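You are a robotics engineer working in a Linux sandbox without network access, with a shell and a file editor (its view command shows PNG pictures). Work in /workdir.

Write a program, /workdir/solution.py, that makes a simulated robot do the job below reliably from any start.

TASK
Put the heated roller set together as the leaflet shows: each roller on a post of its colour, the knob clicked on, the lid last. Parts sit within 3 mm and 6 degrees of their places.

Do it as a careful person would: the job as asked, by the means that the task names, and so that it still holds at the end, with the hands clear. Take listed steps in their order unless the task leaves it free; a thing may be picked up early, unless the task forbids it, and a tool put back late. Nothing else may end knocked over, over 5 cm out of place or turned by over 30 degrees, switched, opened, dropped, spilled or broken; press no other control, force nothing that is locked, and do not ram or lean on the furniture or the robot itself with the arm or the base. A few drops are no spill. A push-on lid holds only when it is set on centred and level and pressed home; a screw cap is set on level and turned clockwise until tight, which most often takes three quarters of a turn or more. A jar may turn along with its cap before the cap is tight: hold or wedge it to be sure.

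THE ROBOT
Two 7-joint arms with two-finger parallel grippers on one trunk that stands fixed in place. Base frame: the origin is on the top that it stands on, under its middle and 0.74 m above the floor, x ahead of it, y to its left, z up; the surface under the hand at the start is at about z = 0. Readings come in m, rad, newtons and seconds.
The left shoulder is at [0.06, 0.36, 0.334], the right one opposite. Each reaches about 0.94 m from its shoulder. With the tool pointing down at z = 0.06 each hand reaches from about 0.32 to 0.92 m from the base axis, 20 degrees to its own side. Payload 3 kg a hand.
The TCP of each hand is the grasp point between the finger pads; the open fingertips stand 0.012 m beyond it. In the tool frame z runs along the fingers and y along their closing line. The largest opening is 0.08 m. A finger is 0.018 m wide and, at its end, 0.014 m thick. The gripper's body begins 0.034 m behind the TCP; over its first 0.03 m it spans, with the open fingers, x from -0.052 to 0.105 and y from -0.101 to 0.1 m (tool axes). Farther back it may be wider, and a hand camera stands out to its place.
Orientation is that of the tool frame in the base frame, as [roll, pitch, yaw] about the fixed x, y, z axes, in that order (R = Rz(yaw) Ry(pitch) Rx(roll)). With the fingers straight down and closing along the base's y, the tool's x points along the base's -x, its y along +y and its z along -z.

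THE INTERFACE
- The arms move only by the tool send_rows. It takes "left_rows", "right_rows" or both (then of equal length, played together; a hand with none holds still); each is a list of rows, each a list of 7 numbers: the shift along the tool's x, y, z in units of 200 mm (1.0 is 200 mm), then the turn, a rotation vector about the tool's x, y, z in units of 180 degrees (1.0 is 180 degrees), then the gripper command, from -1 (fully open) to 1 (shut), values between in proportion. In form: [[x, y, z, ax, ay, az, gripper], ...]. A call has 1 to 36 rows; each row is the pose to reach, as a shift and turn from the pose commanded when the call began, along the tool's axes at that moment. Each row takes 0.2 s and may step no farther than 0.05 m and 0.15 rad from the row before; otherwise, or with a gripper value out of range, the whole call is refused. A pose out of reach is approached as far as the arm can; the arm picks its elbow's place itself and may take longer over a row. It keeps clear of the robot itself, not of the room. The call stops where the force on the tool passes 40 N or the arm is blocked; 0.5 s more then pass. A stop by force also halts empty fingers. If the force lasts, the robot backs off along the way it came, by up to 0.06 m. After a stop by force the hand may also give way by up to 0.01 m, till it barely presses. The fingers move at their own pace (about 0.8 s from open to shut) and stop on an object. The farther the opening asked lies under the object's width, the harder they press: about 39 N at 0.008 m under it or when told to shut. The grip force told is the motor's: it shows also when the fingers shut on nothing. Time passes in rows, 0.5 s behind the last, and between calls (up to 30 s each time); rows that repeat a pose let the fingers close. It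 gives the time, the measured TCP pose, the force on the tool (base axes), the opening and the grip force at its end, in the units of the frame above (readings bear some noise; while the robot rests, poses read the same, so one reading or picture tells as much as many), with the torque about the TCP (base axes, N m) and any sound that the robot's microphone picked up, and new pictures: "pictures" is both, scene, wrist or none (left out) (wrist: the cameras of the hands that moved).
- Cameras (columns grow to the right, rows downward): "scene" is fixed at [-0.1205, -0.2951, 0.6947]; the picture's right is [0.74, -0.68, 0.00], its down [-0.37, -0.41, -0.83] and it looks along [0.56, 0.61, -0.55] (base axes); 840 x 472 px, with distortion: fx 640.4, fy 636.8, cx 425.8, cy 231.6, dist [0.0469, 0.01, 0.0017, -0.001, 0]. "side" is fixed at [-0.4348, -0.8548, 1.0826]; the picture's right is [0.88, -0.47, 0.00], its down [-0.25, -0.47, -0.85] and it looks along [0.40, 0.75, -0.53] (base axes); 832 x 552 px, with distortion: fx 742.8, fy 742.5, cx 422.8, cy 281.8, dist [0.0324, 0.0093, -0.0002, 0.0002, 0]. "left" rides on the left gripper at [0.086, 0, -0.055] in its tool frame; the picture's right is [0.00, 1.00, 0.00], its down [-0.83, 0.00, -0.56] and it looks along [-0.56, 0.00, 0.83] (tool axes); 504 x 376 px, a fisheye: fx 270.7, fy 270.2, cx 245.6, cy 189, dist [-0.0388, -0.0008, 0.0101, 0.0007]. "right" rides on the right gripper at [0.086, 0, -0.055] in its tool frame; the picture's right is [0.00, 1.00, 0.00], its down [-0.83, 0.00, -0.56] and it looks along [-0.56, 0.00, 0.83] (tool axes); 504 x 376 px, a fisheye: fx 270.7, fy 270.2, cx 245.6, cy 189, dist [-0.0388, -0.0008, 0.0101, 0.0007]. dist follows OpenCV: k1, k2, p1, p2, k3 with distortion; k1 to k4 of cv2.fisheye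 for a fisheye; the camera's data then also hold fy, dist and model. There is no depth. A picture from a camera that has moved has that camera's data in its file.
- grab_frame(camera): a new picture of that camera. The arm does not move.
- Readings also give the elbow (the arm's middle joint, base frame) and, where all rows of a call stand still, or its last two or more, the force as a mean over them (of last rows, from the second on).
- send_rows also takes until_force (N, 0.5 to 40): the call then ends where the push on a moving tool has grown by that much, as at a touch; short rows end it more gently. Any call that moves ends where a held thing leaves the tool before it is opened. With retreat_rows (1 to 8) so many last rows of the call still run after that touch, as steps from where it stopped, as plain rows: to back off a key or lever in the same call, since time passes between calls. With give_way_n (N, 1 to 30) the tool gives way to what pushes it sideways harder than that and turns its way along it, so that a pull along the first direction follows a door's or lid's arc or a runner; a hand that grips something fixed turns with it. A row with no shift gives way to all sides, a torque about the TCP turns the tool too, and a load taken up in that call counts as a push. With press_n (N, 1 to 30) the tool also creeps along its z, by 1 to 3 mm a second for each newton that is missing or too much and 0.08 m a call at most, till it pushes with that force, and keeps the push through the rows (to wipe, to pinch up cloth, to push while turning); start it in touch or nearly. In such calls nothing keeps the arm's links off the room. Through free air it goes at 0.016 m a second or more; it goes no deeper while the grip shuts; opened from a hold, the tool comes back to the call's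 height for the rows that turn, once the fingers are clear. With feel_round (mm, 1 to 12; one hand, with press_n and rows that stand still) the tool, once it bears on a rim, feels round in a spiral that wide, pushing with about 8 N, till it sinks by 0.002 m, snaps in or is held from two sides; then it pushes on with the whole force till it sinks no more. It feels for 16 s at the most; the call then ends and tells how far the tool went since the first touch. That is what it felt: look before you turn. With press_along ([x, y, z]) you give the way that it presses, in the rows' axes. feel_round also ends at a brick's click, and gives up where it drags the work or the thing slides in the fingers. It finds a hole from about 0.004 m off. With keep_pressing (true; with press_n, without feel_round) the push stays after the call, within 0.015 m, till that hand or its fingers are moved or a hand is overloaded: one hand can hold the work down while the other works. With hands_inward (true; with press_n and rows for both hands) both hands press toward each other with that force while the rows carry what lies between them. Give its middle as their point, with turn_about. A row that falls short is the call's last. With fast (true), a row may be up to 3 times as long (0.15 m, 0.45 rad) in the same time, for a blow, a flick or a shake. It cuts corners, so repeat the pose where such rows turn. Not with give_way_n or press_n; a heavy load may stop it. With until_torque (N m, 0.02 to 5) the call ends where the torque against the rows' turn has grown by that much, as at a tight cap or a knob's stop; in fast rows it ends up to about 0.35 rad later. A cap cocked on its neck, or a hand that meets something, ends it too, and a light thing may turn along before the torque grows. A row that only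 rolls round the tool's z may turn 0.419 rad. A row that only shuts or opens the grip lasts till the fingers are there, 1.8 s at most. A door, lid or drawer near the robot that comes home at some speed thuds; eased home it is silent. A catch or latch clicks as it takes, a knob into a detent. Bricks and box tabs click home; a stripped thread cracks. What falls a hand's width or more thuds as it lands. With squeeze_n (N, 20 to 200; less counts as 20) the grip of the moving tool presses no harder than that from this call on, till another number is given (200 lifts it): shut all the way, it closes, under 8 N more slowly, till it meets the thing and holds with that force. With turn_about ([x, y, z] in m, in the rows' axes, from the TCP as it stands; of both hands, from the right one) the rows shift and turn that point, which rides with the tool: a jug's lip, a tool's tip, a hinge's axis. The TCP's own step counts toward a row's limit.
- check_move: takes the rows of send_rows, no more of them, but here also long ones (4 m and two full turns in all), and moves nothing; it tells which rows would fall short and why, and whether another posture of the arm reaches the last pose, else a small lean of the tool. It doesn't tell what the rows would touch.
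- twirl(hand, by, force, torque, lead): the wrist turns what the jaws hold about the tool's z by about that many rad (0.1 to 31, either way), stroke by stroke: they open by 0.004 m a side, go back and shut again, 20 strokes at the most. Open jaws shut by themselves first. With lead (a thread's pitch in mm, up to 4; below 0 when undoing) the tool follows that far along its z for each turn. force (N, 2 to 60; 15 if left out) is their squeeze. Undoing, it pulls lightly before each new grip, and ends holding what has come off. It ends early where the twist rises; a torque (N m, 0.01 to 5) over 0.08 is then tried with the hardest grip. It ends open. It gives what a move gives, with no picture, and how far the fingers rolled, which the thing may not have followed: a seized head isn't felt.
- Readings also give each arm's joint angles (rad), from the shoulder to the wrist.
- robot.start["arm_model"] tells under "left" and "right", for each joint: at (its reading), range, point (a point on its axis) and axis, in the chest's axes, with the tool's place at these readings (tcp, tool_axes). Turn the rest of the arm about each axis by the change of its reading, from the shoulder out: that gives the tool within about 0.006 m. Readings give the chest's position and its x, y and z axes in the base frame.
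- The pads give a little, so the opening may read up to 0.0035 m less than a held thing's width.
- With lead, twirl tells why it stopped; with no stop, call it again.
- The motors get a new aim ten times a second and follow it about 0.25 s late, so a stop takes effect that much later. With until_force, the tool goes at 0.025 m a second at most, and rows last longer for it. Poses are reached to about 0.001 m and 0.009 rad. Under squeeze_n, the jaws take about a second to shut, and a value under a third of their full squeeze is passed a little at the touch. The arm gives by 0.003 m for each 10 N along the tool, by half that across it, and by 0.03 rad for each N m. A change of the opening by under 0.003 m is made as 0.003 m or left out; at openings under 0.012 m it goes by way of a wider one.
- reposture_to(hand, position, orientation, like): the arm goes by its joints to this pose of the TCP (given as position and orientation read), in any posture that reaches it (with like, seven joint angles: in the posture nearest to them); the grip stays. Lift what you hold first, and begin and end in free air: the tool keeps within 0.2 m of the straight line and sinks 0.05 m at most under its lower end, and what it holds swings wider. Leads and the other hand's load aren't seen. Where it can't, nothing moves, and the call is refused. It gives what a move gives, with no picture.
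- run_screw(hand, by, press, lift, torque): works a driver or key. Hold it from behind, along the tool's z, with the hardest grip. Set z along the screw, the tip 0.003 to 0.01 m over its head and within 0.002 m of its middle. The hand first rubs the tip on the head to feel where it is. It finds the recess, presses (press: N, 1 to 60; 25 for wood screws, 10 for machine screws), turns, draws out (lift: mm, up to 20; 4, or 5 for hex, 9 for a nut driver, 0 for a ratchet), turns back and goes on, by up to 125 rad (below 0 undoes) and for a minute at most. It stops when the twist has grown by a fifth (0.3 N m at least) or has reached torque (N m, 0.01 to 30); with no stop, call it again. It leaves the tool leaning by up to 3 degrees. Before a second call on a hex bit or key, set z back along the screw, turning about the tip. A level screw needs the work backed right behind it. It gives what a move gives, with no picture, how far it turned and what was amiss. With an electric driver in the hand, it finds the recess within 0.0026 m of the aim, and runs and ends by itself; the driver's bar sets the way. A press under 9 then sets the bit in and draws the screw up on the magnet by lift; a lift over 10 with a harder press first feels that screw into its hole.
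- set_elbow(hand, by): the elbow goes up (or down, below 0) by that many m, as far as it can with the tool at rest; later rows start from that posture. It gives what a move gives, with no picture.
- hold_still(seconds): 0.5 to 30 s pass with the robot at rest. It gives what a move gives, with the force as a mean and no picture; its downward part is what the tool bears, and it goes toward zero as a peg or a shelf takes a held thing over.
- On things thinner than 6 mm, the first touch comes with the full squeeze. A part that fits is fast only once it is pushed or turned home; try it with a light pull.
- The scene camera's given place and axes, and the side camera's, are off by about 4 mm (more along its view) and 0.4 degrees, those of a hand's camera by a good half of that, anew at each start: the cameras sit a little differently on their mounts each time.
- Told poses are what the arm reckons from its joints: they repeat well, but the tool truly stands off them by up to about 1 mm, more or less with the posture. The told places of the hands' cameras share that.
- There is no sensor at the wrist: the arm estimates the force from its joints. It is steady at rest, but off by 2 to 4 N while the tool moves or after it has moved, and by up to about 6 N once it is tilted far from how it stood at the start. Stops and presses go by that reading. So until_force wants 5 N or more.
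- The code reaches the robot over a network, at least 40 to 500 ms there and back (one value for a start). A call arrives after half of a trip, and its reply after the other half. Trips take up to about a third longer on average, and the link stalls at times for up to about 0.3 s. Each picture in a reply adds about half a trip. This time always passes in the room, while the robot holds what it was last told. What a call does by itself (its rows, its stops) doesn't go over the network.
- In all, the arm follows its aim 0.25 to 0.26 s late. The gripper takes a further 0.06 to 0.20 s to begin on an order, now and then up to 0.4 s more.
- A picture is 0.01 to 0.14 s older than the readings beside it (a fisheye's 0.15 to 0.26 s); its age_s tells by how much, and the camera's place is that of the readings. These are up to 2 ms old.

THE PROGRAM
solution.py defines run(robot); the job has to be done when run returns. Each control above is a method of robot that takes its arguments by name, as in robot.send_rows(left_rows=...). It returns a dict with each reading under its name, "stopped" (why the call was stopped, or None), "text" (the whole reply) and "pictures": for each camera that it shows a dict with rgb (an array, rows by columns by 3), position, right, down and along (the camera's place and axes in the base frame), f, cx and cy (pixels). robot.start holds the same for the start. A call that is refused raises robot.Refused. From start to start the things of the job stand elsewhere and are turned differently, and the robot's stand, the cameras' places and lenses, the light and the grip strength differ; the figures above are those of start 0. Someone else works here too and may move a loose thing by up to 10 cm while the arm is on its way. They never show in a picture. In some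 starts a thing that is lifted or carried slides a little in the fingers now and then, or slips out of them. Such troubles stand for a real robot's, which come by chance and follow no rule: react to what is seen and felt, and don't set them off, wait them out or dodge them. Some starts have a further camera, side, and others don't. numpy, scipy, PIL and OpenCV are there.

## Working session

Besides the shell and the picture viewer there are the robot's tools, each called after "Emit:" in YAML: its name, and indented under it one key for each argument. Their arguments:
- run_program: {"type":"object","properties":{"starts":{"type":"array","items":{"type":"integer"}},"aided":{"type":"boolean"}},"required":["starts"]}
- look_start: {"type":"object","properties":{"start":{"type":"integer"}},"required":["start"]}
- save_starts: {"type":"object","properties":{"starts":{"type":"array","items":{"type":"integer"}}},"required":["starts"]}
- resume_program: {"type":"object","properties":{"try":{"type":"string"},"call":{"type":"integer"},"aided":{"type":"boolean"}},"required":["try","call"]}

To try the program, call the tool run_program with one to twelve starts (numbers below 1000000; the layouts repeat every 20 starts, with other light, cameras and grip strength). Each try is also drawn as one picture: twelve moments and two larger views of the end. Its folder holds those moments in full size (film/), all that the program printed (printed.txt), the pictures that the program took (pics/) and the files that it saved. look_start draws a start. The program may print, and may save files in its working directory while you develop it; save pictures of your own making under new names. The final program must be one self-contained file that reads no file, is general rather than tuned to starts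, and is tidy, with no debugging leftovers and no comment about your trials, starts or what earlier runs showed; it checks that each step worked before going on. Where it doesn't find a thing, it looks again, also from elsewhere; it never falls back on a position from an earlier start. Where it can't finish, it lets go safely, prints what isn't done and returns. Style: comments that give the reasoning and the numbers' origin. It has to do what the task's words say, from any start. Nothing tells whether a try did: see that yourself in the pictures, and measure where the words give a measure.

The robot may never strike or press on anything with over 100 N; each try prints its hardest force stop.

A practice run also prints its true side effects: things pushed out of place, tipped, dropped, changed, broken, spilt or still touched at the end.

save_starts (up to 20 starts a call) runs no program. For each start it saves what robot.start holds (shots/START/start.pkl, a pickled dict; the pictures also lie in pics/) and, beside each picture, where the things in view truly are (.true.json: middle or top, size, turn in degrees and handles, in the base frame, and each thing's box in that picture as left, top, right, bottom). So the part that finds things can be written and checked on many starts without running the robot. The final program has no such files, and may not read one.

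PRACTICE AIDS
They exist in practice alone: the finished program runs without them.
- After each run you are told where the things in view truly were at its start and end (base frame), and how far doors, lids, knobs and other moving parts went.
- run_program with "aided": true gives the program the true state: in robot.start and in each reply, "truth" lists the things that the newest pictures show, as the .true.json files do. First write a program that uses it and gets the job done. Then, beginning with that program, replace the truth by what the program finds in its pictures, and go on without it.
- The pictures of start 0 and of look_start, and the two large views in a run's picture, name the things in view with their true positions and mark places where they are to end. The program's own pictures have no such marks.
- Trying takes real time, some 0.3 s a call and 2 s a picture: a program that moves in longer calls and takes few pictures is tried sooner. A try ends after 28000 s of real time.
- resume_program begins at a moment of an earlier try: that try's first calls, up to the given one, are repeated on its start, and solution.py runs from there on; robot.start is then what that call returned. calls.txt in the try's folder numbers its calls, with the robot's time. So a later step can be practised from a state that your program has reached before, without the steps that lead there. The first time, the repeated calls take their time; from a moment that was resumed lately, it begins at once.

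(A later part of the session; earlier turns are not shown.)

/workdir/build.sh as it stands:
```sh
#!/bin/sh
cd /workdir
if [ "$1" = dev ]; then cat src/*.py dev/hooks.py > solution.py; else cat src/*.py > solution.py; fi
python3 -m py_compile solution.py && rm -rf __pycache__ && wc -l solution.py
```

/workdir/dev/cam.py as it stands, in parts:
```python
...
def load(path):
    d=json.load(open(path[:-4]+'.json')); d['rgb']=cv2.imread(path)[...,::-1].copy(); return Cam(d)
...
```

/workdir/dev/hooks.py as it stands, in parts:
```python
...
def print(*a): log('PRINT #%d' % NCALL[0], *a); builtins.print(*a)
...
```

View /workdir/tmp/end_a.png

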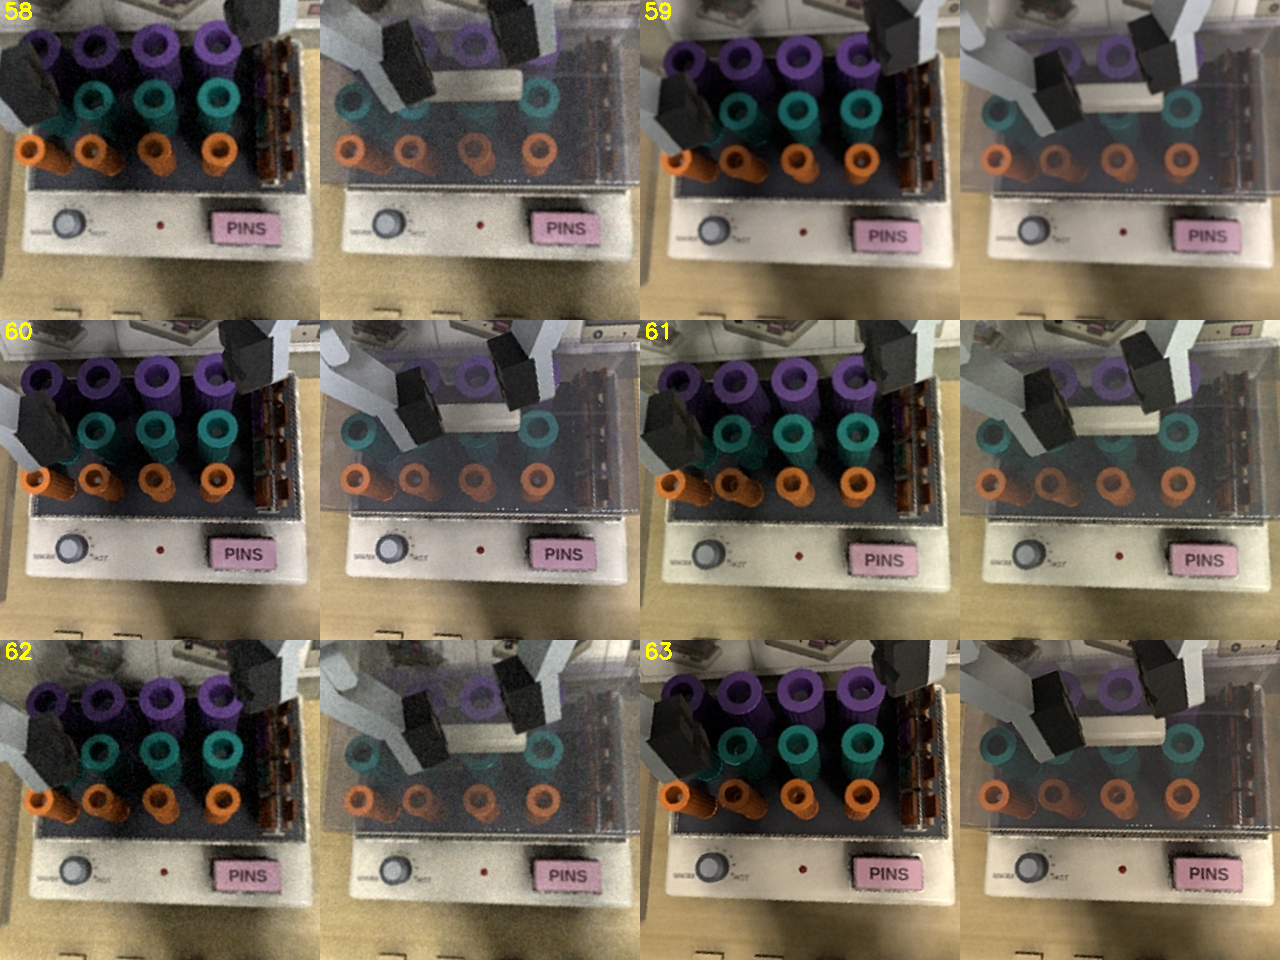

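View /workdir/tmp/end_b.png

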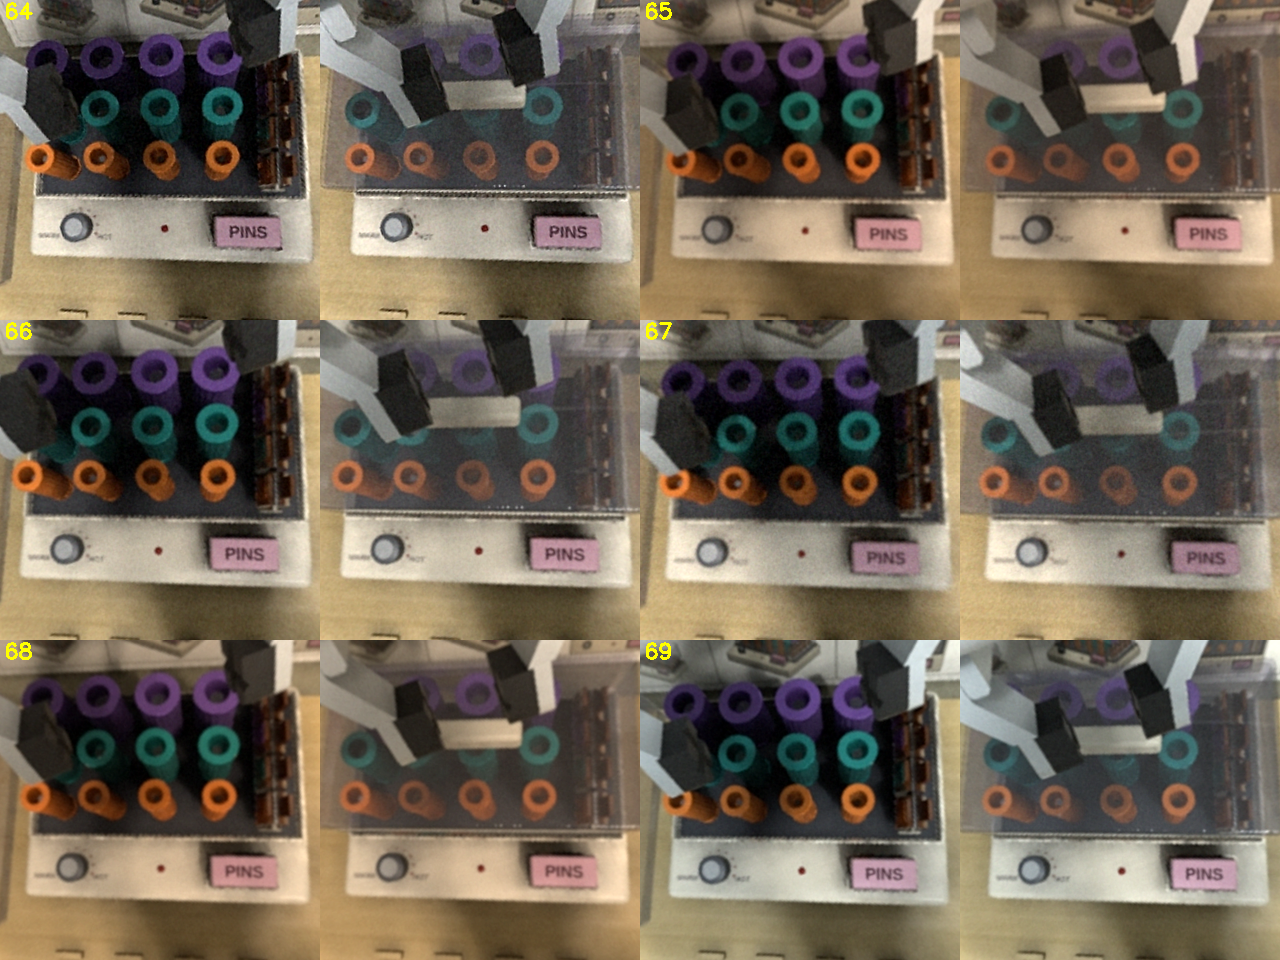

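```bash
cd /workdir; cp solution.py tmp/final_037.py; cp -r src tmp/src_037; python3 - <<'EOF'
import glob,json
fs=sorted(glob.glob('runs/037_start63/pics/*_left.json'),key=lambda f:int(f.split('/')[-1].split('_')[0]))
for k,f in enumerate(fs):
    n=int(f.split('/')[-1].split('_')[0]); j=json.load(open(f))
    if n>440: print(k,n,j['position'],end=' | ')
EOF
echo; sed -n 455,525p runs/037_start63/calls.txt | tr '\n' ';' | sed 's/ s send_rows//g'; echo; grep -n -A32 "MOVE.*knob" runs/036_start1013/log.txt | cut -c1-190 | head -34
```

```text
74 453 [0.2928, 0.1652, 0.3508] | 75 456 [0.3588, 0.3064, 0.3503] | 76 459 [0.3462, 0.4629, 0.3513] | 77 462 [0.2557, 0.5916, 0.35] | 78 472 [0.5234, 0.2017, 0.1098] | 79 484 [0.3492, -0.0093, 0.1653] | 80 495 [0.292, 0.0652, 0.1577] | 81 506 [0.4297, -0.0122, 0.1193] | 82 516 [0.2711, 0.0068, 0.1716] | 83 524 [0.256, 0.4251, 0.1698] | 84 530 [0.255, 0.4235, 0.1896] | 85 534 [0.2562, 0.5927, 0.3506] | 86 537 [0.3461, 0.463, 0.3498] | 87 540 [0.3597, 0.3072, 0.351] | 88 543 [0.2933, 0.1652, 0.3505] | 89 548 [0.3004, 0.7235, 0.1923] | 90 556 [0.4252, 0.4088, 0.2699] | 91 562 [0.425, 0.4084, 0.2369] | 92 565 [0.256, 0.5919, 0.3504] | 93 568 [0.3459, 0.4644, 0.35] | 94 571 [0.3599, 0.3069, 0.3509] | 95 574 [0.2932, 0.1645, 0.3506] | 
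455 938.1;456 939.0;457 940.3 s check_move;458 940.5 s check_move;459 942.0;460 947.5;461 950.1;462 952.3 s reposture_to;463 952.5 s check_move;464 955.6;465 956.6;466 957.5;467 958.5;468 964.1;469 965.8;470 967.7;471 973.2;472 974.5;473 975.4;474 976.3;475 978.6;476 980.7;477 981.7;478 983.3;479 984.2;480 985.2;481 988.6;482 989.5;483 990.3;484 993.5;485 994.3;486 995.1;487 998.3;488 999.1;489 1000.0;490 1003.1;491 1004.0;492 1004.8;493 1007.8 s check_move;494 1013.3;495 1014.5;496 1015.9;497 1016.7;498 1017.6;499 1020.7;500 1021.9;501 1023.8;502 1028.8;503 1029.7;504 1030.5;505 1031.5;506 1039.4;507 1040.6;508 1042.1;509 1043.8;510 1044.6;511 1048.2;512 1049.1;513 1049.9;514 1053.1;515 1053.9;516 1054.7;517 1057.9;518 1058.7;519 1059.6;520 1062.7;521 1063.6;522 1064.4;523 1066.2 s check_move;524 1068.6;525 1069.5 s reposture_to;
692:MOVE #606 knob [220. 766.  21.] yaw 4 lean -10 -> [328. 575.  61.] yaw -0 lean -10 final cost 4.2 w26 tcp [-1. -0. 21.] 1.2s
693-  #608 t1329 n1 [379.8 400.2 141.6] err [-0.1  0.2 -0.6] w24.1 F [-1.8  1.2 -0.7] q [ 0.1  2.9  0.   0.5 -0.2]   
694-  #609 t1334 n22 [218.5 765.  144.5] err [-0.2 -0.4  2.3] w24.1 F [-1.7 -1.2  0.1] q [-0.6  2.7  0.4  0.4 -1.5]   
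695-  #610 t1335 n3 [218.6 764.8 103.3] err [-0.1 -0.6 -0.1] w36.0 F [-2.8 -0.5  1.5] q [-0.5  2.6  0.7  0.4 -1.7]   
696-  #611 t1336 n1 [218.4 764.8 103.2] err [-0.2  0.  -0.1] w36.0 F [-2.3 -0.9  0.5] q [-0.5  2.6  0.7  0.4 -1.7] {'pictures': 'wrist'}  
697-    fit knob 0.98 87 at [219.8 764.8  12.4] by [-0.3 -0.7 -0.   0.   0.   0.2]
698-    fit tin 1.04 90 at [219.7 680.   12.4] by [ 0.2 -0.4 -0.   0.  -0.  -1.2]
699-  #612 t1337 n1 [218.5 764.6 103.1] err [ 0.1 -0.1 -0.1] w36.0 F [-2.6 -0.1  0.8] q [-0.5  2.6  0.7  0.4 -1.7]   
700-  #613 t1342 n24 [218.4 765.2  33.6] err [-0.   0.5  0.3] w36.0 F [-3.  -0.7  1.9] q [-0.3  2.5  1.1  0.3 -2. ] {'until_force': 8}  
701-  #614 t1344 n1 [218.4 765.2  33.7] err [0.  0.  0.1] w24.6 F [-3.  -0.7  1.9] q [-0.3  2.5  1.1  0.3 -2. ]   
702-  #615 t1345 n5 [218.3 764.7 119.7] err [-0.1 -0.5 -0.4] w24.6 F [-2.3 -0.5 -2. ] q [-0.6  2.6  0.6  0.4 -1.6]   
703-  #616 t1348 n12 [326.5 574.8 120.6] err [-0.2 -0.1  0.5] w24.6 F [-2.   0.7  0.1] q [-0.3  3.   0.4  0.2 -1.1]   
704-  #617 t1350 n2 [326.4 574.8  91.8] err [-0.3 -0.1 -0.2] w24.6 F [-1.3  0.3  2. ] q [-0.4  2.9  0.9  0.1 -1.4]   
705-  #618 t1350 n1 [326.1 574.9  91.8] err [-0.3  0.1  0. ] w24.6 F [-1.6  0.3  1.9] q [-0.4  2.9  0.9  0.1 -1.4] {'pictures': 'wrist'}  
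706-    fit knob 0.60 88 at [327.  574.5  71.2] by [ 0.5 -0.4 -0.8  0.1 -0.6 -0. ]
707-    fit base 0.59 16 at [399.9 494.8  52.8] by [-0.1 -0.  -0.   0.   0.  -0. ]
708-  #619 t1351 n1 [327.1 575.6  91.8] err [-0.2  0.3  0. ] w24.6 F [-1.7  0.4  0.7] q [-0.4  2.9  0.8  0.1 -1.4]   
709-  #620 t1354 n12 [327.1 575.2  75.4] err [-0.2 -0.1  7.2] w24.6 F [-1.9  0.   2. ] q [-0.3  2.8  1.1  0.1 -1.6] {'until_force': 6} STOP 
710-  #621 t1355 n1 [327.8 575.7  75.3] err [ 0.7  0.5 -0.1] w30.7 F [-1.9  0.5 -0.2] q [-0.3  2.8  1.1  0.1 -1.6]   
711-  #622 t1357 n5 [327.9 575.7 114.7] err [ 0.1  0.  -0.6] w30.7 F [-3.5  0.2 -1.1] q [-0.3  3.   0.4  0.2 -1. ]   
712-  #623 t1358 n1 [327.5 575.3 128.5] err [-0.4 -0.4  0.1] w30.7 F [-2.3  0.8 -1.4] q [-0.3  3.   0.3  0.2 -0.9]   
713-  #624 t1359 n2 [328.7 574.5 128.5] err [ 0.6 -0.4  0.1] w30.7 F [-1.5 -0.5  0.2] q [-0.1  2.9 -0.1  0.4 -0.6]   
714-  #625 t1360 n1 [328.5 574.6 128.3] err [-0.2  0.1 -0.2] w0.0 F [-1.9 -0.4  0.3] q [-0.1  2.9 -0.1  0.4 -0.6]   
715-  #626 t1361 n2 [327.  575.1  91.4] err [-1.1  0.2  0.6] w0.0 F [-2.8 -0.2  2.1] q [-0.1  2.9 -0.   0.3 -0.7]   
716-  #627 t1364 n16 [328.1 575.6  81.7] err [ 0.   0.7 20.9] w0.0 F [-1.  -0.4  2.1] q [-0.1  2.9  0.   0.2 -0.7] {'until_force': 15} STOP 
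717-  #628 t1366 n21 [327.6 575.2  80.4] err [-0.5  0.3 19.6] w0.0 F [-1.9  1.4  1.4] q [-0.1  2.9  0.1  0.2 -0.7] {'until_force': 25} STOP : snap
718-stopped in row 10 (left hand): th
719-  #629 t1368 n5 [327.7 575.  119.8] err [ 0.1 -0.2 -0.6] w0.0 F [-1.1 -0.8 -0.4] q [-0.1  2.9 -0.   0.4 -0.7]   
720-  #630 t1369 n1 [327.9 575.1 119.7] err [ 0.2  0.1 -0.1] w0.0 F [-1.2 -0.7 -0.5] q [-0.1  2.9 -0.   0.4 -0.7] {'pictures': 'wrist'}  
721-    fit knob 0.86 93 at [328.1 574.7  52.6] by [ 0.  -0.2 -0.   0.   0.  -0. ]
722-MOVE #630 tin [220. 680.  26.] yaw 2 lean -5 -> [398. 237.  26.] yaw -20 lean -5 STAGE cost 15.6 w52 tcp [-1.  0. 29.] 2.5s
723-  #632 t1372 n1 [328.1 575.4 127.8] err [0.2 0.3 0.1] w0.0 F [-1.9 -0.4 -0.4] q [-0.1  2.9 -0.   0.4 -0.6]   
724-  #633 t1375 n9 [218.7 680.4 128.3] err [-0.2  0.1  0.6] w0.0 F [-0.6 -1.8  0.8] q [-0.5  2.9  0.   0.3 -1.2]   
```

```bash
cd /workdir; python3 - <<'EOF'
import glob,json
fs=sorted(glob.glob('runs/037_start63/pics/*_left.json'),key=lambda f:int(f.split('/')[-1].split('_')[0]))
for k,f in enumerate(fs):
    n=int(f.split('/')[-1].split('_')[0]); j=json.load(open(f))
    if 340<n<460: print(k,n,j['position'],end=' | ')
EOF
echo; sed -n 355,405p runs/037_start63/calls.txt | tr '\n' ';' | sed 's/ s send_rows//g'; echo; grep -c check_move runs/037_start63/calls.txt; grep -n "until_force': 40" runs/030_start*/log.txt | cut -c1-200 | head
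```

```text
59 345 [0.3732, 0.2467, 0.1953] | 60 350 [0.3183, 0.2657, 0.1561] | 61 358 [0.3246, 0.3991, 0.1885] | 62 363 [0.3249, 0.4007, 0.2008] | 63 367 [0.2032, 0.4092, 0.1955] | 64 378 [0.3641, 0.2494, 0.1794] | 65 383 [0.426, 0.3114, 0.1654] | 66 390 [0.3, 0.3987, 0.1984] | 67 395 [0.3017, 0.4002, 0.2094] | 68 400 [0.1269, 0.7596, 0.1416] | 69 407 [0.2345, 0.575, 0.1316] | 70 418 [0.2439, 0.5751, 0.1748] | 71 423 [0.1303, 0.6778, 0.1495] | 72 434 [0.3148, 0.2685, 0.1298] | 73 439 [0.331, 0.2618, 0.1729] | 74 453 [0.2928, 0.1652, 0.3508] | 75 456 [0.3588, 0.3064, 0.3503] | 76 459 [0.3462, 0.4629, 0.3513] | 
355 752.0;356 757.2;357 758.5;358 760.2;359 763.2;360 764.4;361 765.3;362 766.2;363 769.0;364 770.3;365 771.9;366 772.8;367 773.9;368 774.9;369 775.9;370 778.4;371 779.8;372 780.7;373 783.5 s check_move;374 784.5;375 787.1;376 788.1;377 789.0;378 790.0;379 794.6;380 796.3;381 798.2;382 803.7;383 805.5;384 807.7;385 808.7;386 810.3;387 811.2;388 812.5 s check_move;389 813.8;390 815.0;391 816.1;392 816.9;393 817.9;394 822.7;395 824.5;396 826.4;397 827.4;398 828.2;399 828.4 s check_move;400 830.5;401 831.8 s reposture_to;402 833.2;403 835.5;404 836.4;405 837.2;
37
```

```bash
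cd /workdir; python3 - <<'EOF'
import glob,json
fs=sorted(glob.glob('runs/037_start63/pics/*_left.json'),key=lambda f:int(f.split('/')[-1].split('_')[0]))
C=[l.split() for l in open('runs/037_start63/calls.txt')]
N=[int(f.split('/')[-1].split('_')[0]) for f in fs]
print(N[:12]); print([ (c[0],c[1],c[3][:3]) for c in C[:34]])
print(len([c for c in C if c[3]=='send_rows']),len([c for c in C if c[3]=='reposture_to']))
EOF
head -30 runs/036_start1013/log.txt | cut -c1-120 | grep pictures; ls runs/036_start1013/pics | head -4; grep -h "force stops\|until_force': 34\|until_force': 40" runs/0[23]*/log.txt | head -5
```

```text
[0, 5, 9, 12, 16, 20, 24, 28, 32, 36, 40, 44]
[('1', '3.0', 'sen'), ('2', '6.0', 'sen'), ('3', '6.8', 'sen'), ('4', '7.7', 'sen'), ('5', '10.8', 'sen'), ('6', '11.7', 'sen'), ('7', '12.6', 'sen'), ('8', '15.7', 'sen'), ('9', '16.5', 'sen'), ('10', '17.4', 'sen'), ('11', '20.5', 'sen'), ('12', '21.3', 'sen'), ('13', '22.2', 'sen'), ('14', '30.3', 'sen'), ('15', '31.1', 'sen'), ('16', '32.0', 'sen'), ('17', '35.9', 'sen'), ('18', '36.7', 'sen'), ('19', '37.6', 'sen'), ('20', '41.5', 'sen'), ('21', '42.3', 'sen'), ('22', '43.2', 'sen'), ('23', '47.0', 'sen'), ('24', '47.9', 'sen'), ('25', '48.7', 'sen'), ('26', '52.4', 'sen'), ('27', '53.2', 'sen'), ('28', '54.0', 'sen'), ('29', '57.7', 'sen'), ('30', '58.5', 'sen'), ('31', '59.4', 'sen'), ('32', '63.1', 'sen'), ('33', '63.9', 'sen'), ('34', '64.7', 'sen')]
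483 5
  #143 t342 n1 [328.4 134.  260.3] err [-0.1 -0.1  0.1] w49.9 F [-2.  -0.6  2.2] q [ 0.3  2.4  0.   1.4 -0. ] {'pictures
  #146 t347 n1 [404.3 299.4 259.7] err [ 0.   0.1 -0.1] w49.9 F [-0.6 -0.4  1.1] q [ 0.1  2.4  0.   1.4 -0. ] {'pictures
  #149 t352 n1 [389.6 479.  259.6] err [-0.1  0.   0. ] w49.9 F [-2.  -0.7  1. ] q [-0.2  2.4 -0.   1.4  0. ] {'pictures
  #152 t356 n1 [285.2 627.7 259.9] err [-0.1 -0.1 -0.1] w49.9 F [-1.1  0.6  0.7] q [-0.4  2.4 -0.1  1.4  0.1] {'pictures
172_left.json
172_left.png
175_left.json
175_left.png
  #362 t700 n20 [326.4 575.5  69.5] err [-0.1 -0.9 15. ] w24.8 F [-0.5 -1.5  0.8] {'until_force': 34} STOP : snap
  #359 t758 n21 [325.6 575.7  71.2] err [-0.6 -0.7 17.7] w24.5 F [-4.5 -2.1  1.6] {'until_force': 34} STOP : snap
  #445 t864 n21 [424.1 495.3 142.1] err [-0.2 -0.1 19.7] w16.0 F [ 0.8  1.1 -0.7] {'until_force': 34} STOP 
  #446 t868 n14 [424.8 495.7 139.2] err [ 0.7  0.4 17.1] w16.0 F [ 0.6 -0.3 -0.1] {'until_force': 40} STOP 
  #359 t708 n21 [328.3 575.5  80.3] err [ 0.   0.5 18.7] w0.0 F [-3.7 -4.5 17.9] {'until_force': 34} STOP : snap
```

```bash
cd /workdir; ./build.sh dev
```

```text
1577 solution.py
```

Emit:
run_program:
  starts: [63]

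```text
start 63: the program ran to its end; ended at 1207 s after 588 calls; force stops 0; side effects: none; picture: runs/038_start63/film.png
truly, at the start (base frame, m): large heated roller middle [0.225, 0.182, 0.043], turned -90.0 degrees; large heated roller middle [0.297, 0.251, 0.043], turned -90.0 degrees; large heated roller middle [0.441, 0.32, 0.043], turned -90.0 degrees; large heated roller middle [0.441, 0.182, 0.043], turned -90.0 degrees; medium heated roller middle [0.225, 0.32, 0.043], turned -90.0 degrees; medium heated roller middle [0.297, 0.182, 0.043], turned -90.0 degrees; medium heated roller middle [0.369, 0.251, 0.043], turned -90.0 degrees; medium heated roller middle [0.441, 0.251, 0.043], turned -90.0 degrees; small heated roller middle [0.225, 0.251, 0.043], turned -90.0 degrees; small heated roller middle [0.297, 0.32, 0.043], turned -90.0 degrees; small heated roller middle [0.369, 0.32, 0.043], turned -90.0 degrees; small heated roller middle [0.369, 0.182, 0.043], turned -90.0 degrees; claw clip middle [0.24, 0.59, 0.035], turned -90.0 degrees; claw clip middle [0.24, 0.53, 0.035], turned -90.0 degrees; claw clip middle [0.24, 0.47, 0.035], turned -90.0 degrees; claw clip middle [0.24, 0.41, 0.035], turned -90.0 degrees
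truly, at the end (base frame, m): large heated roller middle [0.465, 0.448, 0.083], turned -97.0 degrees; large heated roller middle [0.465, 0.493, 0.083], turned -108.0 degrees; large heated roller middle [0.466, 0.541, 0.083], turned -26.0 degrees; large heated roller middle [0.466, 0.588, 0.083], turned -2.0 degrees; medium heated roller middle [0.422, 0.494, 0.083], turned -75.0 degrees; medium heated roller middle [0.422, 0.541, 0.083], turned 8.0 degrees; medium heated roller middle [0.422, 0.447, 0.083], turned -57.0 degrees; medium heated roller middle [0.422, 0.588, 0.083], turned -34.0 degrees; small heated roller middle [0.384, 0.447, 0.083], turned -53.0 degrees; small heated roller middle [0.384, 0.493, 0.083], turned -84.0 degrees; small heated roller middle [0.384, 0.541, 0.083], turned -64.0 degrees; small heated roller middle [0.384, 0.587, 0.083], turned -44.0 degrees; claw clip middle [0.469, 0.4, 0.075], turned 180.0 degrees; claw clip middle [0.439, 0.4, 0.075], turned 180.0 degrees; claw clip middle [0.41, 0.4, 0.075], turned 0.0 degrees; claw clip middle [0.38, 0.4, 0.075], turned 0.0 degrees
Setback: the part slipped out of the fingers
Setback: the part slipped out of the fingers
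Setback: the part slipped out of the fingers
The set is together.
```

```bash
cd /workdir; cat > solution.py <<'EOF'
def run(robot):
    print(robot.start["text"][:900])
EOF
grep -E "PRINT|STOPPED" runs/038_start63/log.txt | cut -c1-200
```

```text
STOPPED #123 stopped in row 5 (left hand): the held thing left the tool; the commanded pose is now the measured one [0.4032, 0.311, 0.1868] 0.0 : thud
PRINT #123 Setback: the part slipped out of the fingers
STOPPED #357 stopped in row 4 (left hand): the held thing left the tool; the commanded pose is now the measured one [0.2856, 0.4493, 0.1305] 0.0 
PRINT #357 Setback: the part slipped out of the fingers
STOPPED #484 stopped in row 6 (left hand): the held thing left the tool; the commanded pose is now the measured one [0.4005, 0.2373, 0.1421] 0.0074 
PRINT #484 Setback: the part slipped out of the fingers
PRINT #588 The set is together.
```

Emit:
resume_program:
  try: "037_start63"
  call: 396

```text
start 63: the program ran to its end; ended at 826 s after 0 calls; force stops 1, the hardest at 40 N; side effects: rs pins is still touched; picture: runs/039_start63/film.png
truly, at the start (base frame, m): large heated roller middle [0.225, 0.182, 0.043], turned -90.0 degrees; large heated roller middle [0.297, 0.251, 0.043], turned -90.0 degrees; large heated roller middle [0.441, 0.32, 0.043], turned -90.0 degrees; large heated roller middle [0.441, 0.182, 0.043], turned -90.0 degrees; medium heated roller middle [0.225, 0.32, 0.043], turned -90.0 degrees; medium heated roller middle [0.297, 0.182, 0.043], turned -90.0 degrees; medium heated roller middle [0.369, 0.251, 0.043], turned -90.0 degrees; medium heated roller middle [0.441, 0.251, 0.043], turned -90.0 degrees; small heated roller middle [0.225, 0.251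, 0.043], turned -90.0 degrees; small heated roller middle [0.297, 0.32, 0.043], turned -90.0 degrees; small heated roller middle [0.369, 0.32, 0.043], turned -90.0 degrees; small heated roller middle [0.369, 0.182, 0.043], turned -90.0 degrees; claw clip middle [0.24, 0.59, 0.035], turned -90.0 degrees; claw clip middle [0.24, 0.53, 0.035], turned -90.0 degrees; claw clip middle [0.24, 0.47, 0.035], turned -90.0 degrees; claw clip middle [0.24, 0.41, 0.035], turned -90.0 degrees
truly, at the end (base frame, m): large heated roller middle [0.465, 0.447, 0.083], turned -100.0 degrees; large heated roller middle [0.465, 0.493, 0.083], turned -102.0 degrees; large heated roller middle [0.465, 0.541, 0.083], turned -19.0 degrees; large heated roller middle [0.465, 0.588, 0.083], turned -2.0 degrees; medium heated roller middle [0.423, 0.447, 0.083], turned -85.0 degrees; medium heated roller middle [0.423, 0.494, 0.083], turned 1.0 degrees; medium heated roller middle [0.422, 0.54, 0.083], turned -107.0 degrees; medium heated roller middle [0.423, 0.587, 0.083], turned -37.0 degrees; small heated roller middle [0.384, 0.447, 0.083], turned -58.0 degrees; small heated roller middle [0.384, 0.494, 0.083], turned -59.0 degrees; small heated roller middle [0.385, 0.541, 0.083], turned -68.0 degrees; small heated roller middle [0.384, 0.587, 0.083], turned -36.0 degrees; claw clip middle [0.469, 0.4, 0.075], turned 179.0 degrees; claw clip middle [0.439, 0.4, 0.075], turned 180.0 degrees; claw clip middle [0.409, 0.4, 0.075], turned -180.0 degrees; claw clip middle [0.379, 0.4, 0.075], turned 0.0 degrees
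clock: 826.4
left_position: [0.4005, 0.2367, 0.1437]
left_orientation: [3.142, -0.176, 2.776]
left_contact_force: [-0.9, 1.6, -0.8]
left_ft_torque: [-0.26, 0.04, 0.03]
left_width: 0.0512
left_grasp_force: 25.2
left_joint angles: [-0.195, -0.115, 0.56, 2.724, 0.094, 0.693, -0.086]
left_elbow: [0.1009, 0.3231, 0.6561]
right_position: [0.4197, -0.3993, 0.3294]
right_orientation: [-3.141, 0.0, -3.141]
right_contact_force: [-0.6, -0.3, -0.8]
right_ft_torque: [-0.08, 0.18, 0.08]
right_width: 0.08
right_grasp_force: 0.1
right_joint angles: [0.192, -0.602, -0.279, 2.635, -0.176, 1.096, 0.042]
right_elbow: [-0.047, -0.404, 0.6388]
left joints allow a turn about the tool's z of: [3.491, -2.793]
chest position: [-0.0001, -0.0, 0.3339]
chest axes: [[1.0, 0.0, 0.0], [0.0, 1.0, 0.0], [0.0, 0.0, 1.0]]
stops so far: 1, the hardest at 40 N
```

Emit:
resume_program:
  try: "037_start63"
  call: 370

```text
start 63: the program ran to its end; ended at 778 s after 0 calls; force stops 1, the hardest at 40 N; side effects: rs knob is still touched; picture: runs/040_start63/film.png
truly, at the start (base frame, m): large heated roller middle [0.225, 0.182, 0.043], turned -90.0 degrees; large heated roller middle [0.297, 0.251, 0.043], turned -90.0 degrees; large heated roller middle [0.441, 0.32, 0.043], turned -90.0 degrees; large heated roller middle [0.441, 0.182, 0.043], turned -90.0 degrees; medium heated roller middle [0.225, 0.32, 0.043], turned -90.0 degrees; medium heated roller middle [0.297, 0.182, 0.043], turned -90.0 degrees; medium heated roller middle [0.369, 0.251, 0.043], turned -90.0 degrees; medium heated roller middle [0.441, 0.251, 0.043], turned -90.0 degrees; small heated roller middle [0.225, 0.251, 0.043], turned -90.0 degrees; small heated roller middle [0.297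, 0.32, 0.043], turned -90.0 degrees; small heated roller middle [0.369, 0.32, 0.043], turned -90.0 degrees; small heated roller middle [0.369, 0.182, 0.043], turned -90.0 degrees; claw clip middle [0.24, 0.59, 0.035], turned -90.0 degrees; claw clip middle [0.24, 0.53, 0.035], turned -90.0 degrees; claw clip middle [0.24, 0.47, 0.035], turned -90.0 degrees; claw clip middle [0.24, 0.41, 0.035], turned -90.0 degrees
truly, at the end (base frame, m): large heated roller middle [0.465, 0.447, 0.083], turned -100.0 degrees; large heated roller middle [0.465, 0.493, 0.083], turned -102.0 degrees; large heated roller middle [0.465, 0.541, 0.083], turned -19.0 degrees; large heated roller middle [0.465, 0.588, 0.083], turned -2.0 degrees; medium heated roller middle [0.423, 0.447, 0.083], turned -85.0 degrees; medium heated roller middle [0.423, 0.494, 0.083], turned 1.0 degrees; medium heated roller middle [0.422, 0.54, 0.083], turned -107.0 degrees; medium heated roller middle [0.423, 0.587, 0.083], turned -37.0 degrees; small heated roller middle [0.384, 0.447, 0.083], turned -58.0 degrees; small heated roller middle [0.384, 0.494, 0.083], turned -59.0 degrees; small heated roller middle [0.385, 0.541, 0.083], turned -68.0 degrees; small heated roller middle [0.384, 0.587, 0.083], turned -36.0 degrees; claw clip middle [0.469, 0.4, 0.075], turned 179.0 degrees; claw clip middle [0.439, 0.4, 0.075], turned 180.0 degrees; claw clip middle [0.409, 0.4, 0.075], turned -180.0 degrees; claw clip middle [0.379, 0.4, 0.075], turned 0.0 degrees
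clock: 778.4
left_position: [0.3289, 0.5751, 0.0805]
left_orientation: [-3.14, 0.0, 3.136]
left_contact_force: [0.3, 2.2, 3.7]
left_ft_torque: [-0.18, 0.11, 0.07]
left_width: 0.0
left_grasp_force: 19.9
left_joint angles: [-0.56, 0.045, -0.108, 2.889, 0.03, 0.211, -0.702]
left_elbow: [0.1369, 0.4191, 0.6461]
right_position: [0.4197, -0.3994, 0.3295]
right_orientation: [-3.141, 0.0, -3.141]
right_contact_force: [-0.6, -0.4, -1.1]
right_ft_torque: [-0.09, 0.14, 0.07]
right_width: 0.08
right_grasp_force: 0.1
right_joint angles: [0.194, -0.604, -0.279, 2.635, -0.178, 1.096, 0.042]
right_elbow: [-0.047, -0.404, 0.6388]
left joints allow a turn about the tool's z of: [2.967, -2.793]
chest position: [-0.0001, -0.0, 0.3339]
chest axes: [[1.0, 0.0, 0.0], [0.0, 1.0, 0.0], [0.0, 0.0, 1.0]]
heard: snap
stops so far: 1, the hardest at 40 N
stopped in row 9 (left hand): the force on the tool changed by
```

```bash
cd /workdir; cat > solution.py <<'EOF'
def run(robot):
    print(robot.start["text"].partition("chest axes")[2])
EOF
```

```text
(no output)
```

Emit:
resume_program:
  try: "037_start63"
  call: 370

```text
start 63: the program ran to its end; ended at 778 s after 0 calls; force stops 0; side effects: rs knob is still touched; picture: runs/041_start63/film.png
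truly, at the start (base frame, m): large heated roller middle [0.225, 0.182, 0.043], turned -90.0 degrees; large heated roller middle [0.297, 0.251, 0.043], turned -90.0 degrees; large heated roller middle [0.441, 0.32, 0.043], turned -90.0 degrees; large heated roller middle [0.441, 0.182, 0.043], turned -90.0 degrees; medium heated roller middle [0.225, 0.32, 0.043], turned -90.0 degrees; medium heated roller middle [0.297, 0.182, 0.043], turned -90.0 degrees; medium heated roller middle [0.369, 0.251, 0.043], turned -90.0 degrees; medium heated roller middle [0.441, 0.251, 0.043], turned -90.0 degrees; small heated roller middle [0.225, 0.251, 0.043], turned -90.0 degrees; small heated roller middle [0.297, 0.32, 0.043], turned -90.0 degrees; small heated roller middle [0.369, 0.32, 0.043], turned -90.0 degrees; small heated roller middle [0.369, 0.182, 0.043], turned -90.0 degrees; claw clip middle [0.24, 0.59, 0.035], turned -90.0 degrees; claw clip middle [0.24, 0.53, 0.035], turned -90.0 degrees; claw clip middle [0.24, 0.47, 0.035], turned -90.0 degrees; claw clip middle [0.24, 0.41, 0.035], turned -90.0 degrees
truly, at the end (base frame, m): large heated roller middle [0.465, 0.447, 0.083], turned -100.0 degrees; large heated roller middle [0.465, 0.493, 0.083], turned -102.0 degrees; large heated roller middle [0.465, 0.541, 0.083], turned -19.0 degrees; large heated roller middle [0.465, 0.588, 0.083], turned -2.0 degrees; medium heated roller middle [0.423, 0.447, 0.083], turned -85.0 degrees; medium heated roller middle [0.423, 0.494, 0.083], turned 1.0 degrees; medium heated roller middle [0.422, 0.54, 0.083], turned -107.0 degrees; medium heated roller middle [0.423, 0.587, 0.083], turned -37.0 degrees; small heated roller middle [0.384, 0.447, 0.083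], turned -58.0 degrees; small heated roller middle [0.384, 0.494, 0.083], turned -59.0 degrees; small heated roller middle [0.385, 0.541, 0.083], turned -68.0 degrees; small heated roller middle [0.384, 0.587, 0.083], turned -36.0 degrees; claw clip middle [0.469, 0.4, 0.075], turned 179.0 degrees; claw clip middle [0.439, 0.4, 0.075], turned 180.0 degrees; claw clip middle [0.409, 0.4, 0.075], turned -180.0 degrees; claw clip middle [0.379, 0.4, 0.075], turned 0.0 degrees
: [[1.0, 0.0, 0.0], [0.0, 1.0, 0.0], [0.0, 0.0, 1.0]]
heard: snap
stops so far: 1, the hardest at 40 N
stopped in row 9 (left hand): the force on the tool changed by as much as was asked; the commanded pose now lies on the row's line, as far along as the tool got
```

Emit:
resume_program:
  try: "037_start63"
  call: 369

```text
start 63: the program ran to its end; ended at 776 s after 0 calls; force stops 1, the hardest at 40 N; side effects: none; picture: runs/042_start63/film.png
truly, at the start (base frame, m): large heated roller middle [0.225, 0.182, 0.043], turned -90.0 degrees; large heated roller middle [0.297, 0.251, 0.043], turned -90.0 degrees; large heated roller middle [0.441, 0.32, 0.043], turned -90.0 degrees; large heated roller middle [0.441, 0.182, 0.043], turned -90.0 degrees; medium heated roller middle [0.225, 0.32, 0.043], turned -90.0 degrees; medium heated roller middle [0.297, 0.182, 0.043], turned -90.0 degrees; medium heated roller middle [0.369, 0.251, 0.043], turned -90.0 degrees; medium heated roller middle [0.441, 0.251, 0.043], turned -90.0 degrees; small heated roller middle [0.225, 0.251, 0.043], turned -90.0 degrees; small heated roller middle [0.297, 0.32, 0.043], turned -90.0 degrees; small heated roller middle [0.369, 0.32, 0.043], turned -90.0 degrees; small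 heated roller middle [0.369, 0.182, 0.043], turned -90.0 degrees; claw clip middle [0.24, 0.59, 0.035], turned -90.0 degrees; claw clip middle [0.24, 0.53, 0.035], turned -90.0 degrees; claw clip middle [0.24, 0.47, 0.035], turned -90.0 degrees; claw clip middle [0.24, 0.41, 0.035], turned -90.0 degrees
truly, at the end (base frame, m): large heated roller middle [0.465, 0.447, 0.083], turned -100.0 degrees; large heated roller middle [0.465, 0.493, 0.083], turned -102.0 degrees; large heated roller middle [0.465, 0.541, 0.083], turned -19.0 degrees; large heated roller middle [0.465, 0.588, 0.083], turned -2.0 degrees; medium heated roller middle [0.423, 0.447, 0.083], turned -85.0 degrees; medium heated roller middle [0.423, 0.494, 0.083], turned 1.0 degrees; medium heated roller middle [0.422, 0.54, 0.083], turned -107.0 degrees; medium heated roller middle [0.423, 0.587, 0.083], turned -37.0 degrees; small heated roller middle [0.384, 0.447, 0.083], turned -58.0 degrees; small heated roller middle [0.384, 0.494, 0.083], turned -59.0 degrees; small heated roller middle [0.385, 0.541, 0.083], turned -68.0 degrees; small heated roller middle [0.384, 0.587, 0.083], turned -36.0 degrees; claw clip middle [0.469, 0.4, 0.075], turned 179.0 degrees; claw clip middle [0.439, 0.4, 0.075], turned 180.0 degrees; claw clip middle [0.409, 0.4, 0.075], turned -180.0 degrees; claw clip middle [0.379, 0.4, 0.075], turned 0.0 degrees
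: [[1.0, 0.0, 0.0], [0.0, 1.0, 0.0], [0.0, 0.0, 1.0]]
stops so far: 1, the hardest at 40 N
```

```bash
cd /workdir; python3 - <<'EOF'
C=[l.split() for l in open('runs/037_start63/calls.txt')]
t=0; out=''
for c in C[:372]:
    d=float(c[1])-t; t=float(c[1])
    if c[3]=='check_move': out+='\n#%s:'%c[0]
    elif c[3]=='reposture_to': out+=' R'
    else: out+=' %.1f'%d
print(out)
EOF
grep -E "^MOVE" runs/038_start63/log.txt | cut -c1-150 | head -32
```

```text
 3.0 3.0 0.8 0.9 3.1 0.9 0.9 3.1 0.8 0.9 3.1 0.8 0.9 8.1 0.8 0.9 3.9 0.8 0.9 3.9 0.8 0.9 3.8 0.9 0.8 3.7 0.8 0.8 3.7 0.8 0.9 3.7 0.8 0.8
#35: 2.7 1.1 0.8 1.2 3.1 1.5 1.9 4.6 0.9 0.8 1.1 7.3 1.1 1.6 0.8
#51: 3.6 1.0 0.9 1.1 3.1 1.5 1.9 3.1 0.9 0.9 1.0 7.1 1.6 1.4 0.8
#67: 4.3 1.0 0.8 1.3 3.0 1.1 1.9 3.8 0.9 0.8 1.0 7.4 1.5 1.7 0.8
#83: 5.1 1.3 0.8 1.1 3.1 1.9 1.9 4.6 0.9 0.8 1.0 7.1 1.0 1.7 0.8
#99: 3.1 1.3 0.8 1.1 3.1 1.0 1.9 4.2 0.9 0.8 1.0 7.3 1.1 1.6 0.8
#115: 4.3 1.0 0.9 1.1 3.0 1.3 1.9 4.2 1.0 0.8 1.0 7.4 1.0 1.7 0.8
#131: 5.3 1.0 0.9 1.0 3.1 1.2 1.9 4.7 0.9 0.9 1.0 7.3 1.0 1.4 0.9
#147: 3.5 1.0 0.9 1.0 3.1 1.0 1.5 3.4 1.7 2.0 1.0 1.7 0.8
#161: 1.1 2.0 1.0 0.9 1.0 3.6 1.2 2.1 5.5 0.8 0.9 1.0 7.3 1.0 1.7 0.8
#178: 4.0 1.1 0.8 1.0 3.1 1.0 1.9 5.4 0.9 0.9 0.9 7.4 1.0 1.5 0.8
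#194: 3.9 1.1 0.8 1.0 3.1 1.1 1.9 3.4 0.9 0.8 1.0 7.3 1.6 1.4 0.8
#210: 3.4 1.1 0.8 1.0 3.0 1.3 1.9 3.0 0.9 0.8 1.0 7.2 1.1 1.4 0.8
#226: 3.9 1.2 0.9 0.9 3.1 1.0 1.9 3.2 0.9 0.8 1.0 7.3 1.1 1.6 0.9
#242: 3.5 1.2 0.9 1.0 3.5 1.0 1.9 4.2 1.3 0.8 1.0 4.3 1.1 1.4 0.8
#258: 3.5 1.1 0.8 1.1 3.8 1.3 1.8 5.5 1.9 2.1 1.6 1.4 0.8
#272: 1.0 1.9 1.0 0.8 1.0 3.3 1.0 1.9 2.6 1.1 0.9 1.0 4.1 1.0 1.5 0.8
#289: 4.9 1.0 0.8 1.0 3.9 1.2 1.5 4.6 1.6 2.0 1.3 1.6 0.8
#303: 1.1 2.0 1.0 0.9 1.0 3.2 1.2 1.9 2.7 1.0 0.9 1.0 4.0 1.0 1.6 0.9
#320: 1.9 1.1 0.8 1.0 4.4 1.0 1.5 3.5 1.3 2.2 1.2 1.4 0.9
#334: 1.3 3.9 1.0 0.8 1.0 3.2 1.3 1.8 5.5 1.1 0.8 1.0 4.3 1.0 1.6 0.8
#351: 5.1 1.2 0.8 1.0 5.2 1.3 1.7 3.0 1.2 0.9 0.9 2.8 1.3 1.6 0.9 1.1 1.0 1.0 2.5 1.4 0.9
MOVE #34 purple roller [441. 182.  44.] yaw -43 lean -0 -> [465. 588.  84.] yaw 45 lean -0 final cost 0.1 w35 tcp [ 0.  0. 57.] 5.7s
MOVE #50 purple roller [441. 320.  44.] yaw -17 lean -0 -> [465. 541.  84.] yaw 45 lean -0 final cost 1.1 w35 tcp [ 0.  0. 57.] 4.0s
MOVE #66 purple roller [297. 251.  44.] yaw -26 lean 20 -> [465. 494.  84.] yaw -45 lean 20 final cost 2.6 w35 tcp [ 1. -1. 57.] 2.5s
MOVE #82 purple roller [225. 182.  43.] yaw -51 lean 25 -> [465. 447.  84.] yaw -60 lean 25 final cost 2.9 w35 tcp [ 2. -2. 60.] 1.3s
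MOVE #98 teal roller [441. 251.  44.] yaw -27 lean -0 -> [422. 588.  84.] yaw 30 lean -0 final cost 0.0 w29 tcp [ 0.  0. 57.] 5.9s
MOVE #114 teal roller [369. 251.  44.] yaw -41 lean -0 -> [422. 541.  84.] yaw 45 lean -0 final cost 3.7 w29 tcp [ 0.  0. 57.] 4.1s
MOVE #140 teal roller [297. 182.  43.] yaw -45 lean 10 -> [422. 541.  84.] yaw 45 lean 10 final cost 9.6 w29 tcp [ 0. -0. 57.] 3.6s
MOVE #156 teal roller [225. 320.  44.] yaw -43 lean 40 -> [282.  76.  31.] yaw -52 lean 40 STAGE cost 16.5 w29 tcp [ 4. -4. 59.] 4.2s
MOVE #170 teal roller [282.  76.  31.] yaw -67 lean 0 -> [422. 494.  84.] yaw -45 lean 0 final cost 1.3 w29 tcp [ 0.  0. 57.] 2.7s
MOVE #187 teal roller [403. 237.  27.] yaw -72 lean 0 -> [282.  76.  15.] yaw -52 lean 0 STAGE cost 29.0 w29 tcp [-8.  2. 53.] 2.4s
MOVE #201 teal roller [282.  76.  15.] yaw -52 lean 50 -> [343.  -2.  31.] yaw -97 lean -40 STAGE cost 17.2 w29 tcp [-5.  1. 59.] 1.6s
MOVE #216 teal roller [343.  -2.  31.] yaw -67 lean 0 -> [422. 447.  84.] yaw -45 lean 0 final cost 1.2 w29 tcp [ 0.  0. 57.] 1.3s
MOVE #236 orange roller [369. 182.  44.] yaw -31 lean 5 -> [384. 588.  84.] yaw 15 lean 5 final cost 0.1 w24 tcp [ 0. -0. 57.] 4.6s
MOVE #252 orange roller [369. 320.  44.] yaw -10 lean 10 -> [384. 541.  84.] yaw 15 lean 10 final cost 1.4 w24 tcp [ 1. -0. 57.] 3.5s
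MOVE #268 orange roller [297. 320.  44.] yaw -6 lean 25 -> [384. 494.  84.] yaw -0 lean 25 final cost 3.1 w24 tcp [ 2. -0. 57.] 2.4s
MOVE #284 orange roller [225. 251.  44.] yaw -38 lean 30 -> [384. 447.  84.] yaw -0 lean 30 final cost 5.6 w24 tcp [ 1. -1. 56.] 1.1s
MOVE #300 clip [241. 590.  36.] yaw 90 lean 15 -> [470. 399.  76.] yaw -0 lean 15 final cost 11.0 w19 tcp [-2.  0. 50.] 3.8s
MOVE #316 clip [240. 530.  36.] yaw 91 lean 30 -> [398. 237.  36.] yaw -20 lean 30 STAGE cost 13.4 w19 tcp [ 2.  0. 45.] 8.3s
MOVE #330 clip [398. 237.  36.] yaw -20 lean 5 -> [440. 400.  76.] yaw -0 lean 5 final cost 1.1 w19 tcp [ 0.  0. 46.] 3.0s
MOVE #347 clip [241. 470.  36.] yaw 92 lean 40 -> [398. 237.  36.] yaw -20 lean 40 STAGE cost 17.9 w19 tcp [ 3.  0. 45.] 5.2s
MOVE #374 clip [265. 459.  36.] yaw -12 lean 25 -> [398. 237.  36.] yaw -20 lean 25 STAGE cost 21.5 w26 tcp [ 0.  8. 36.] 5.3s
MOVE #388 clip [398. 237.  36.] yaw -110 lean 0 -> [410. 400.  76.] yaw -0 lean -0 final cost 2.1 w19 tcp [ 0.  0. 50.] 2.0s
MOVE #405 clip [240. 410.  36.] yaw 0 lean 30 -> [398. 237.  36.] yaw -20 lean 30 STAGE cost 29.5 w26 tcp [ 0.  9. 36.] 2.6s
MOVE #419 clip [398. 237.  36.] yaw -110 lean 5 -> [380. 400.  76.] yaw -0 lean 5 final cost 2.0 w19 tcp [ 0.  0. 46.] 1.1s
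MOVE #436 knob [221. 765.  21.] yaw 3 lean -10 -> [328. 575.  61.] yaw -0 lean -10 final cost 4.3 w26 tcp [-1. -0. 21.] 1.2s
MOVE #460 tin [220. 680.  26.] yaw 3 lean -5 -> [398. 237.  26.] yaw -20 lean -5 STAGE cost 15.6 w52 tcp [-1.  0. 29.] 2.5s
MOVE #475 tin [398. 237.  26.] yaw -20 lean 10 -> [328. 425.  66.] yaw -0 lean 10 final cost 5.6 w52 tcp [ 1.  0. 29.] 1.0s
MOVE #501 tin [427. 218.  24.] yaw -194 lean -35 -> [343.  -2.  13.] yaw -52 lean 55 STAGE cost 26.7 w52 tcp [-7.  0. 26.] 2.4s
MOVE #522 tin [343.  -2.  13.] yaw -232 lean 10 -> [328. 425.  66.] yaw -0 lean 10 final cost 8.3 w52 tcp [ 1.  0. 29.] 1.0s
MOVE #555 lid [386. 730.  59.] yaw 5 lean -0 -> [424. 495.  99.] yaw 90 lean -0 final cost 0.8 w16 tcp [ 0.  0. 89.] 0.9s
```

Emit:
resume_program:
  try: "037_start63"
  call: 298

```text
start 63: the program ran to its end; ended at 652 s after 0 calls; force stops 0; side effects: rs clip3 is still touched; picture: runs/043_start63/film.png
truly, at the start (base frame, m): large heated roller middle [0.225, 0.182, 0.043], turned -90.0 degrees; large heated roller middle [0.297, 0.251, 0.043], turned -90.0 degrees; large heated roller middle [0.441, 0.32, 0.043], turned -90.0 degrees; large heated roller middle [0.441, 0.182, 0.043], turned -90.0 degrees; medium heated roller middle [0.225, 0.32, 0.043], turned -90.0 degrees; medium heated roller middle [0.297, 0.182, 0.043], turned -90.0 degrees; medium heated roller middle [0.369, 0.251, 0.043], turned -90.0 degrees; medium heated roller middle [0.441, 0.251, 0.043], turned -90.0 degrees; small heated roller middle [0.225, 0.251, 0.043], turned -90.0 degrees; small heated roller middle [0.297, 0.32, 0.043], turned -90.0 degrees; small heated roller middle [0.369, 0.32, 0.043], turned -90.0 degrees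; small heated roller middle [0.369, 0.182, 0.043], turned -90.0 degrees; claw clip middle [0.24, 0.59, 0.035], turned -90.0 degrees; claw clip middle [0.24, 0.53, 0.035], turned -90.0 degrees; claw clip middle [0.24, 0.47, 0.035], turned -90.0 degrees; claw clip middle [0.24, 0.41, 0.035], turned -90.0 degrees
truly, at the end (base frame, m): large heated roller middle [0.465, 0.447, 0.083], turned -100.0 degrees; large heated roller middle [0.465, 0.493, 0.083], turned -102.0 degrees; large heated roller middle [0.465, 0.541, 0.083], turned -19.0 degrees; large heated roller middle [0.465, 0.588, 0.083], turned -2.0 degrees; medium heated roller middle [0.423, 0.447, 0.083], turned -85.0 degrees; medium heated roller middle [0.423, 0.494, 0.083], turned 1.0 degrees; medium heated roller middle [0.422, 0.54, 0.083], turned -107.0 degrees; medium heated roller middle [0.423, 0.587, 0.083], turned -37.0 degrees; small heated roller middle [0.384, 0.447, 0.083], turned -58.0 degrees; small heated roller middle [0.384, 0.494, 0.083], turned -59.0 degrees; small heated roller middle [0.385, 0.541, 0.083], turned -68.0 degrees; small heated roller middle [0.384, 0.587, 0.083], turned -36.0 degrees; claw clip middle [0.469, 0.4, 0.075], turned 179.0 degrees; claw clip middle [0.439, 0.4, 0.075], turned 180.0 degrees; claw clip middle [0.397, 0.237, 0.044], turned 160.0 degrees; claw clip middle [0.24, 0.41, 0.035], turned -90.0 degrees
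: [[1.0, 0.0, 0.0], [0.0, 1.0, 0.0], [0.0, 0.0, 1.0]]
```

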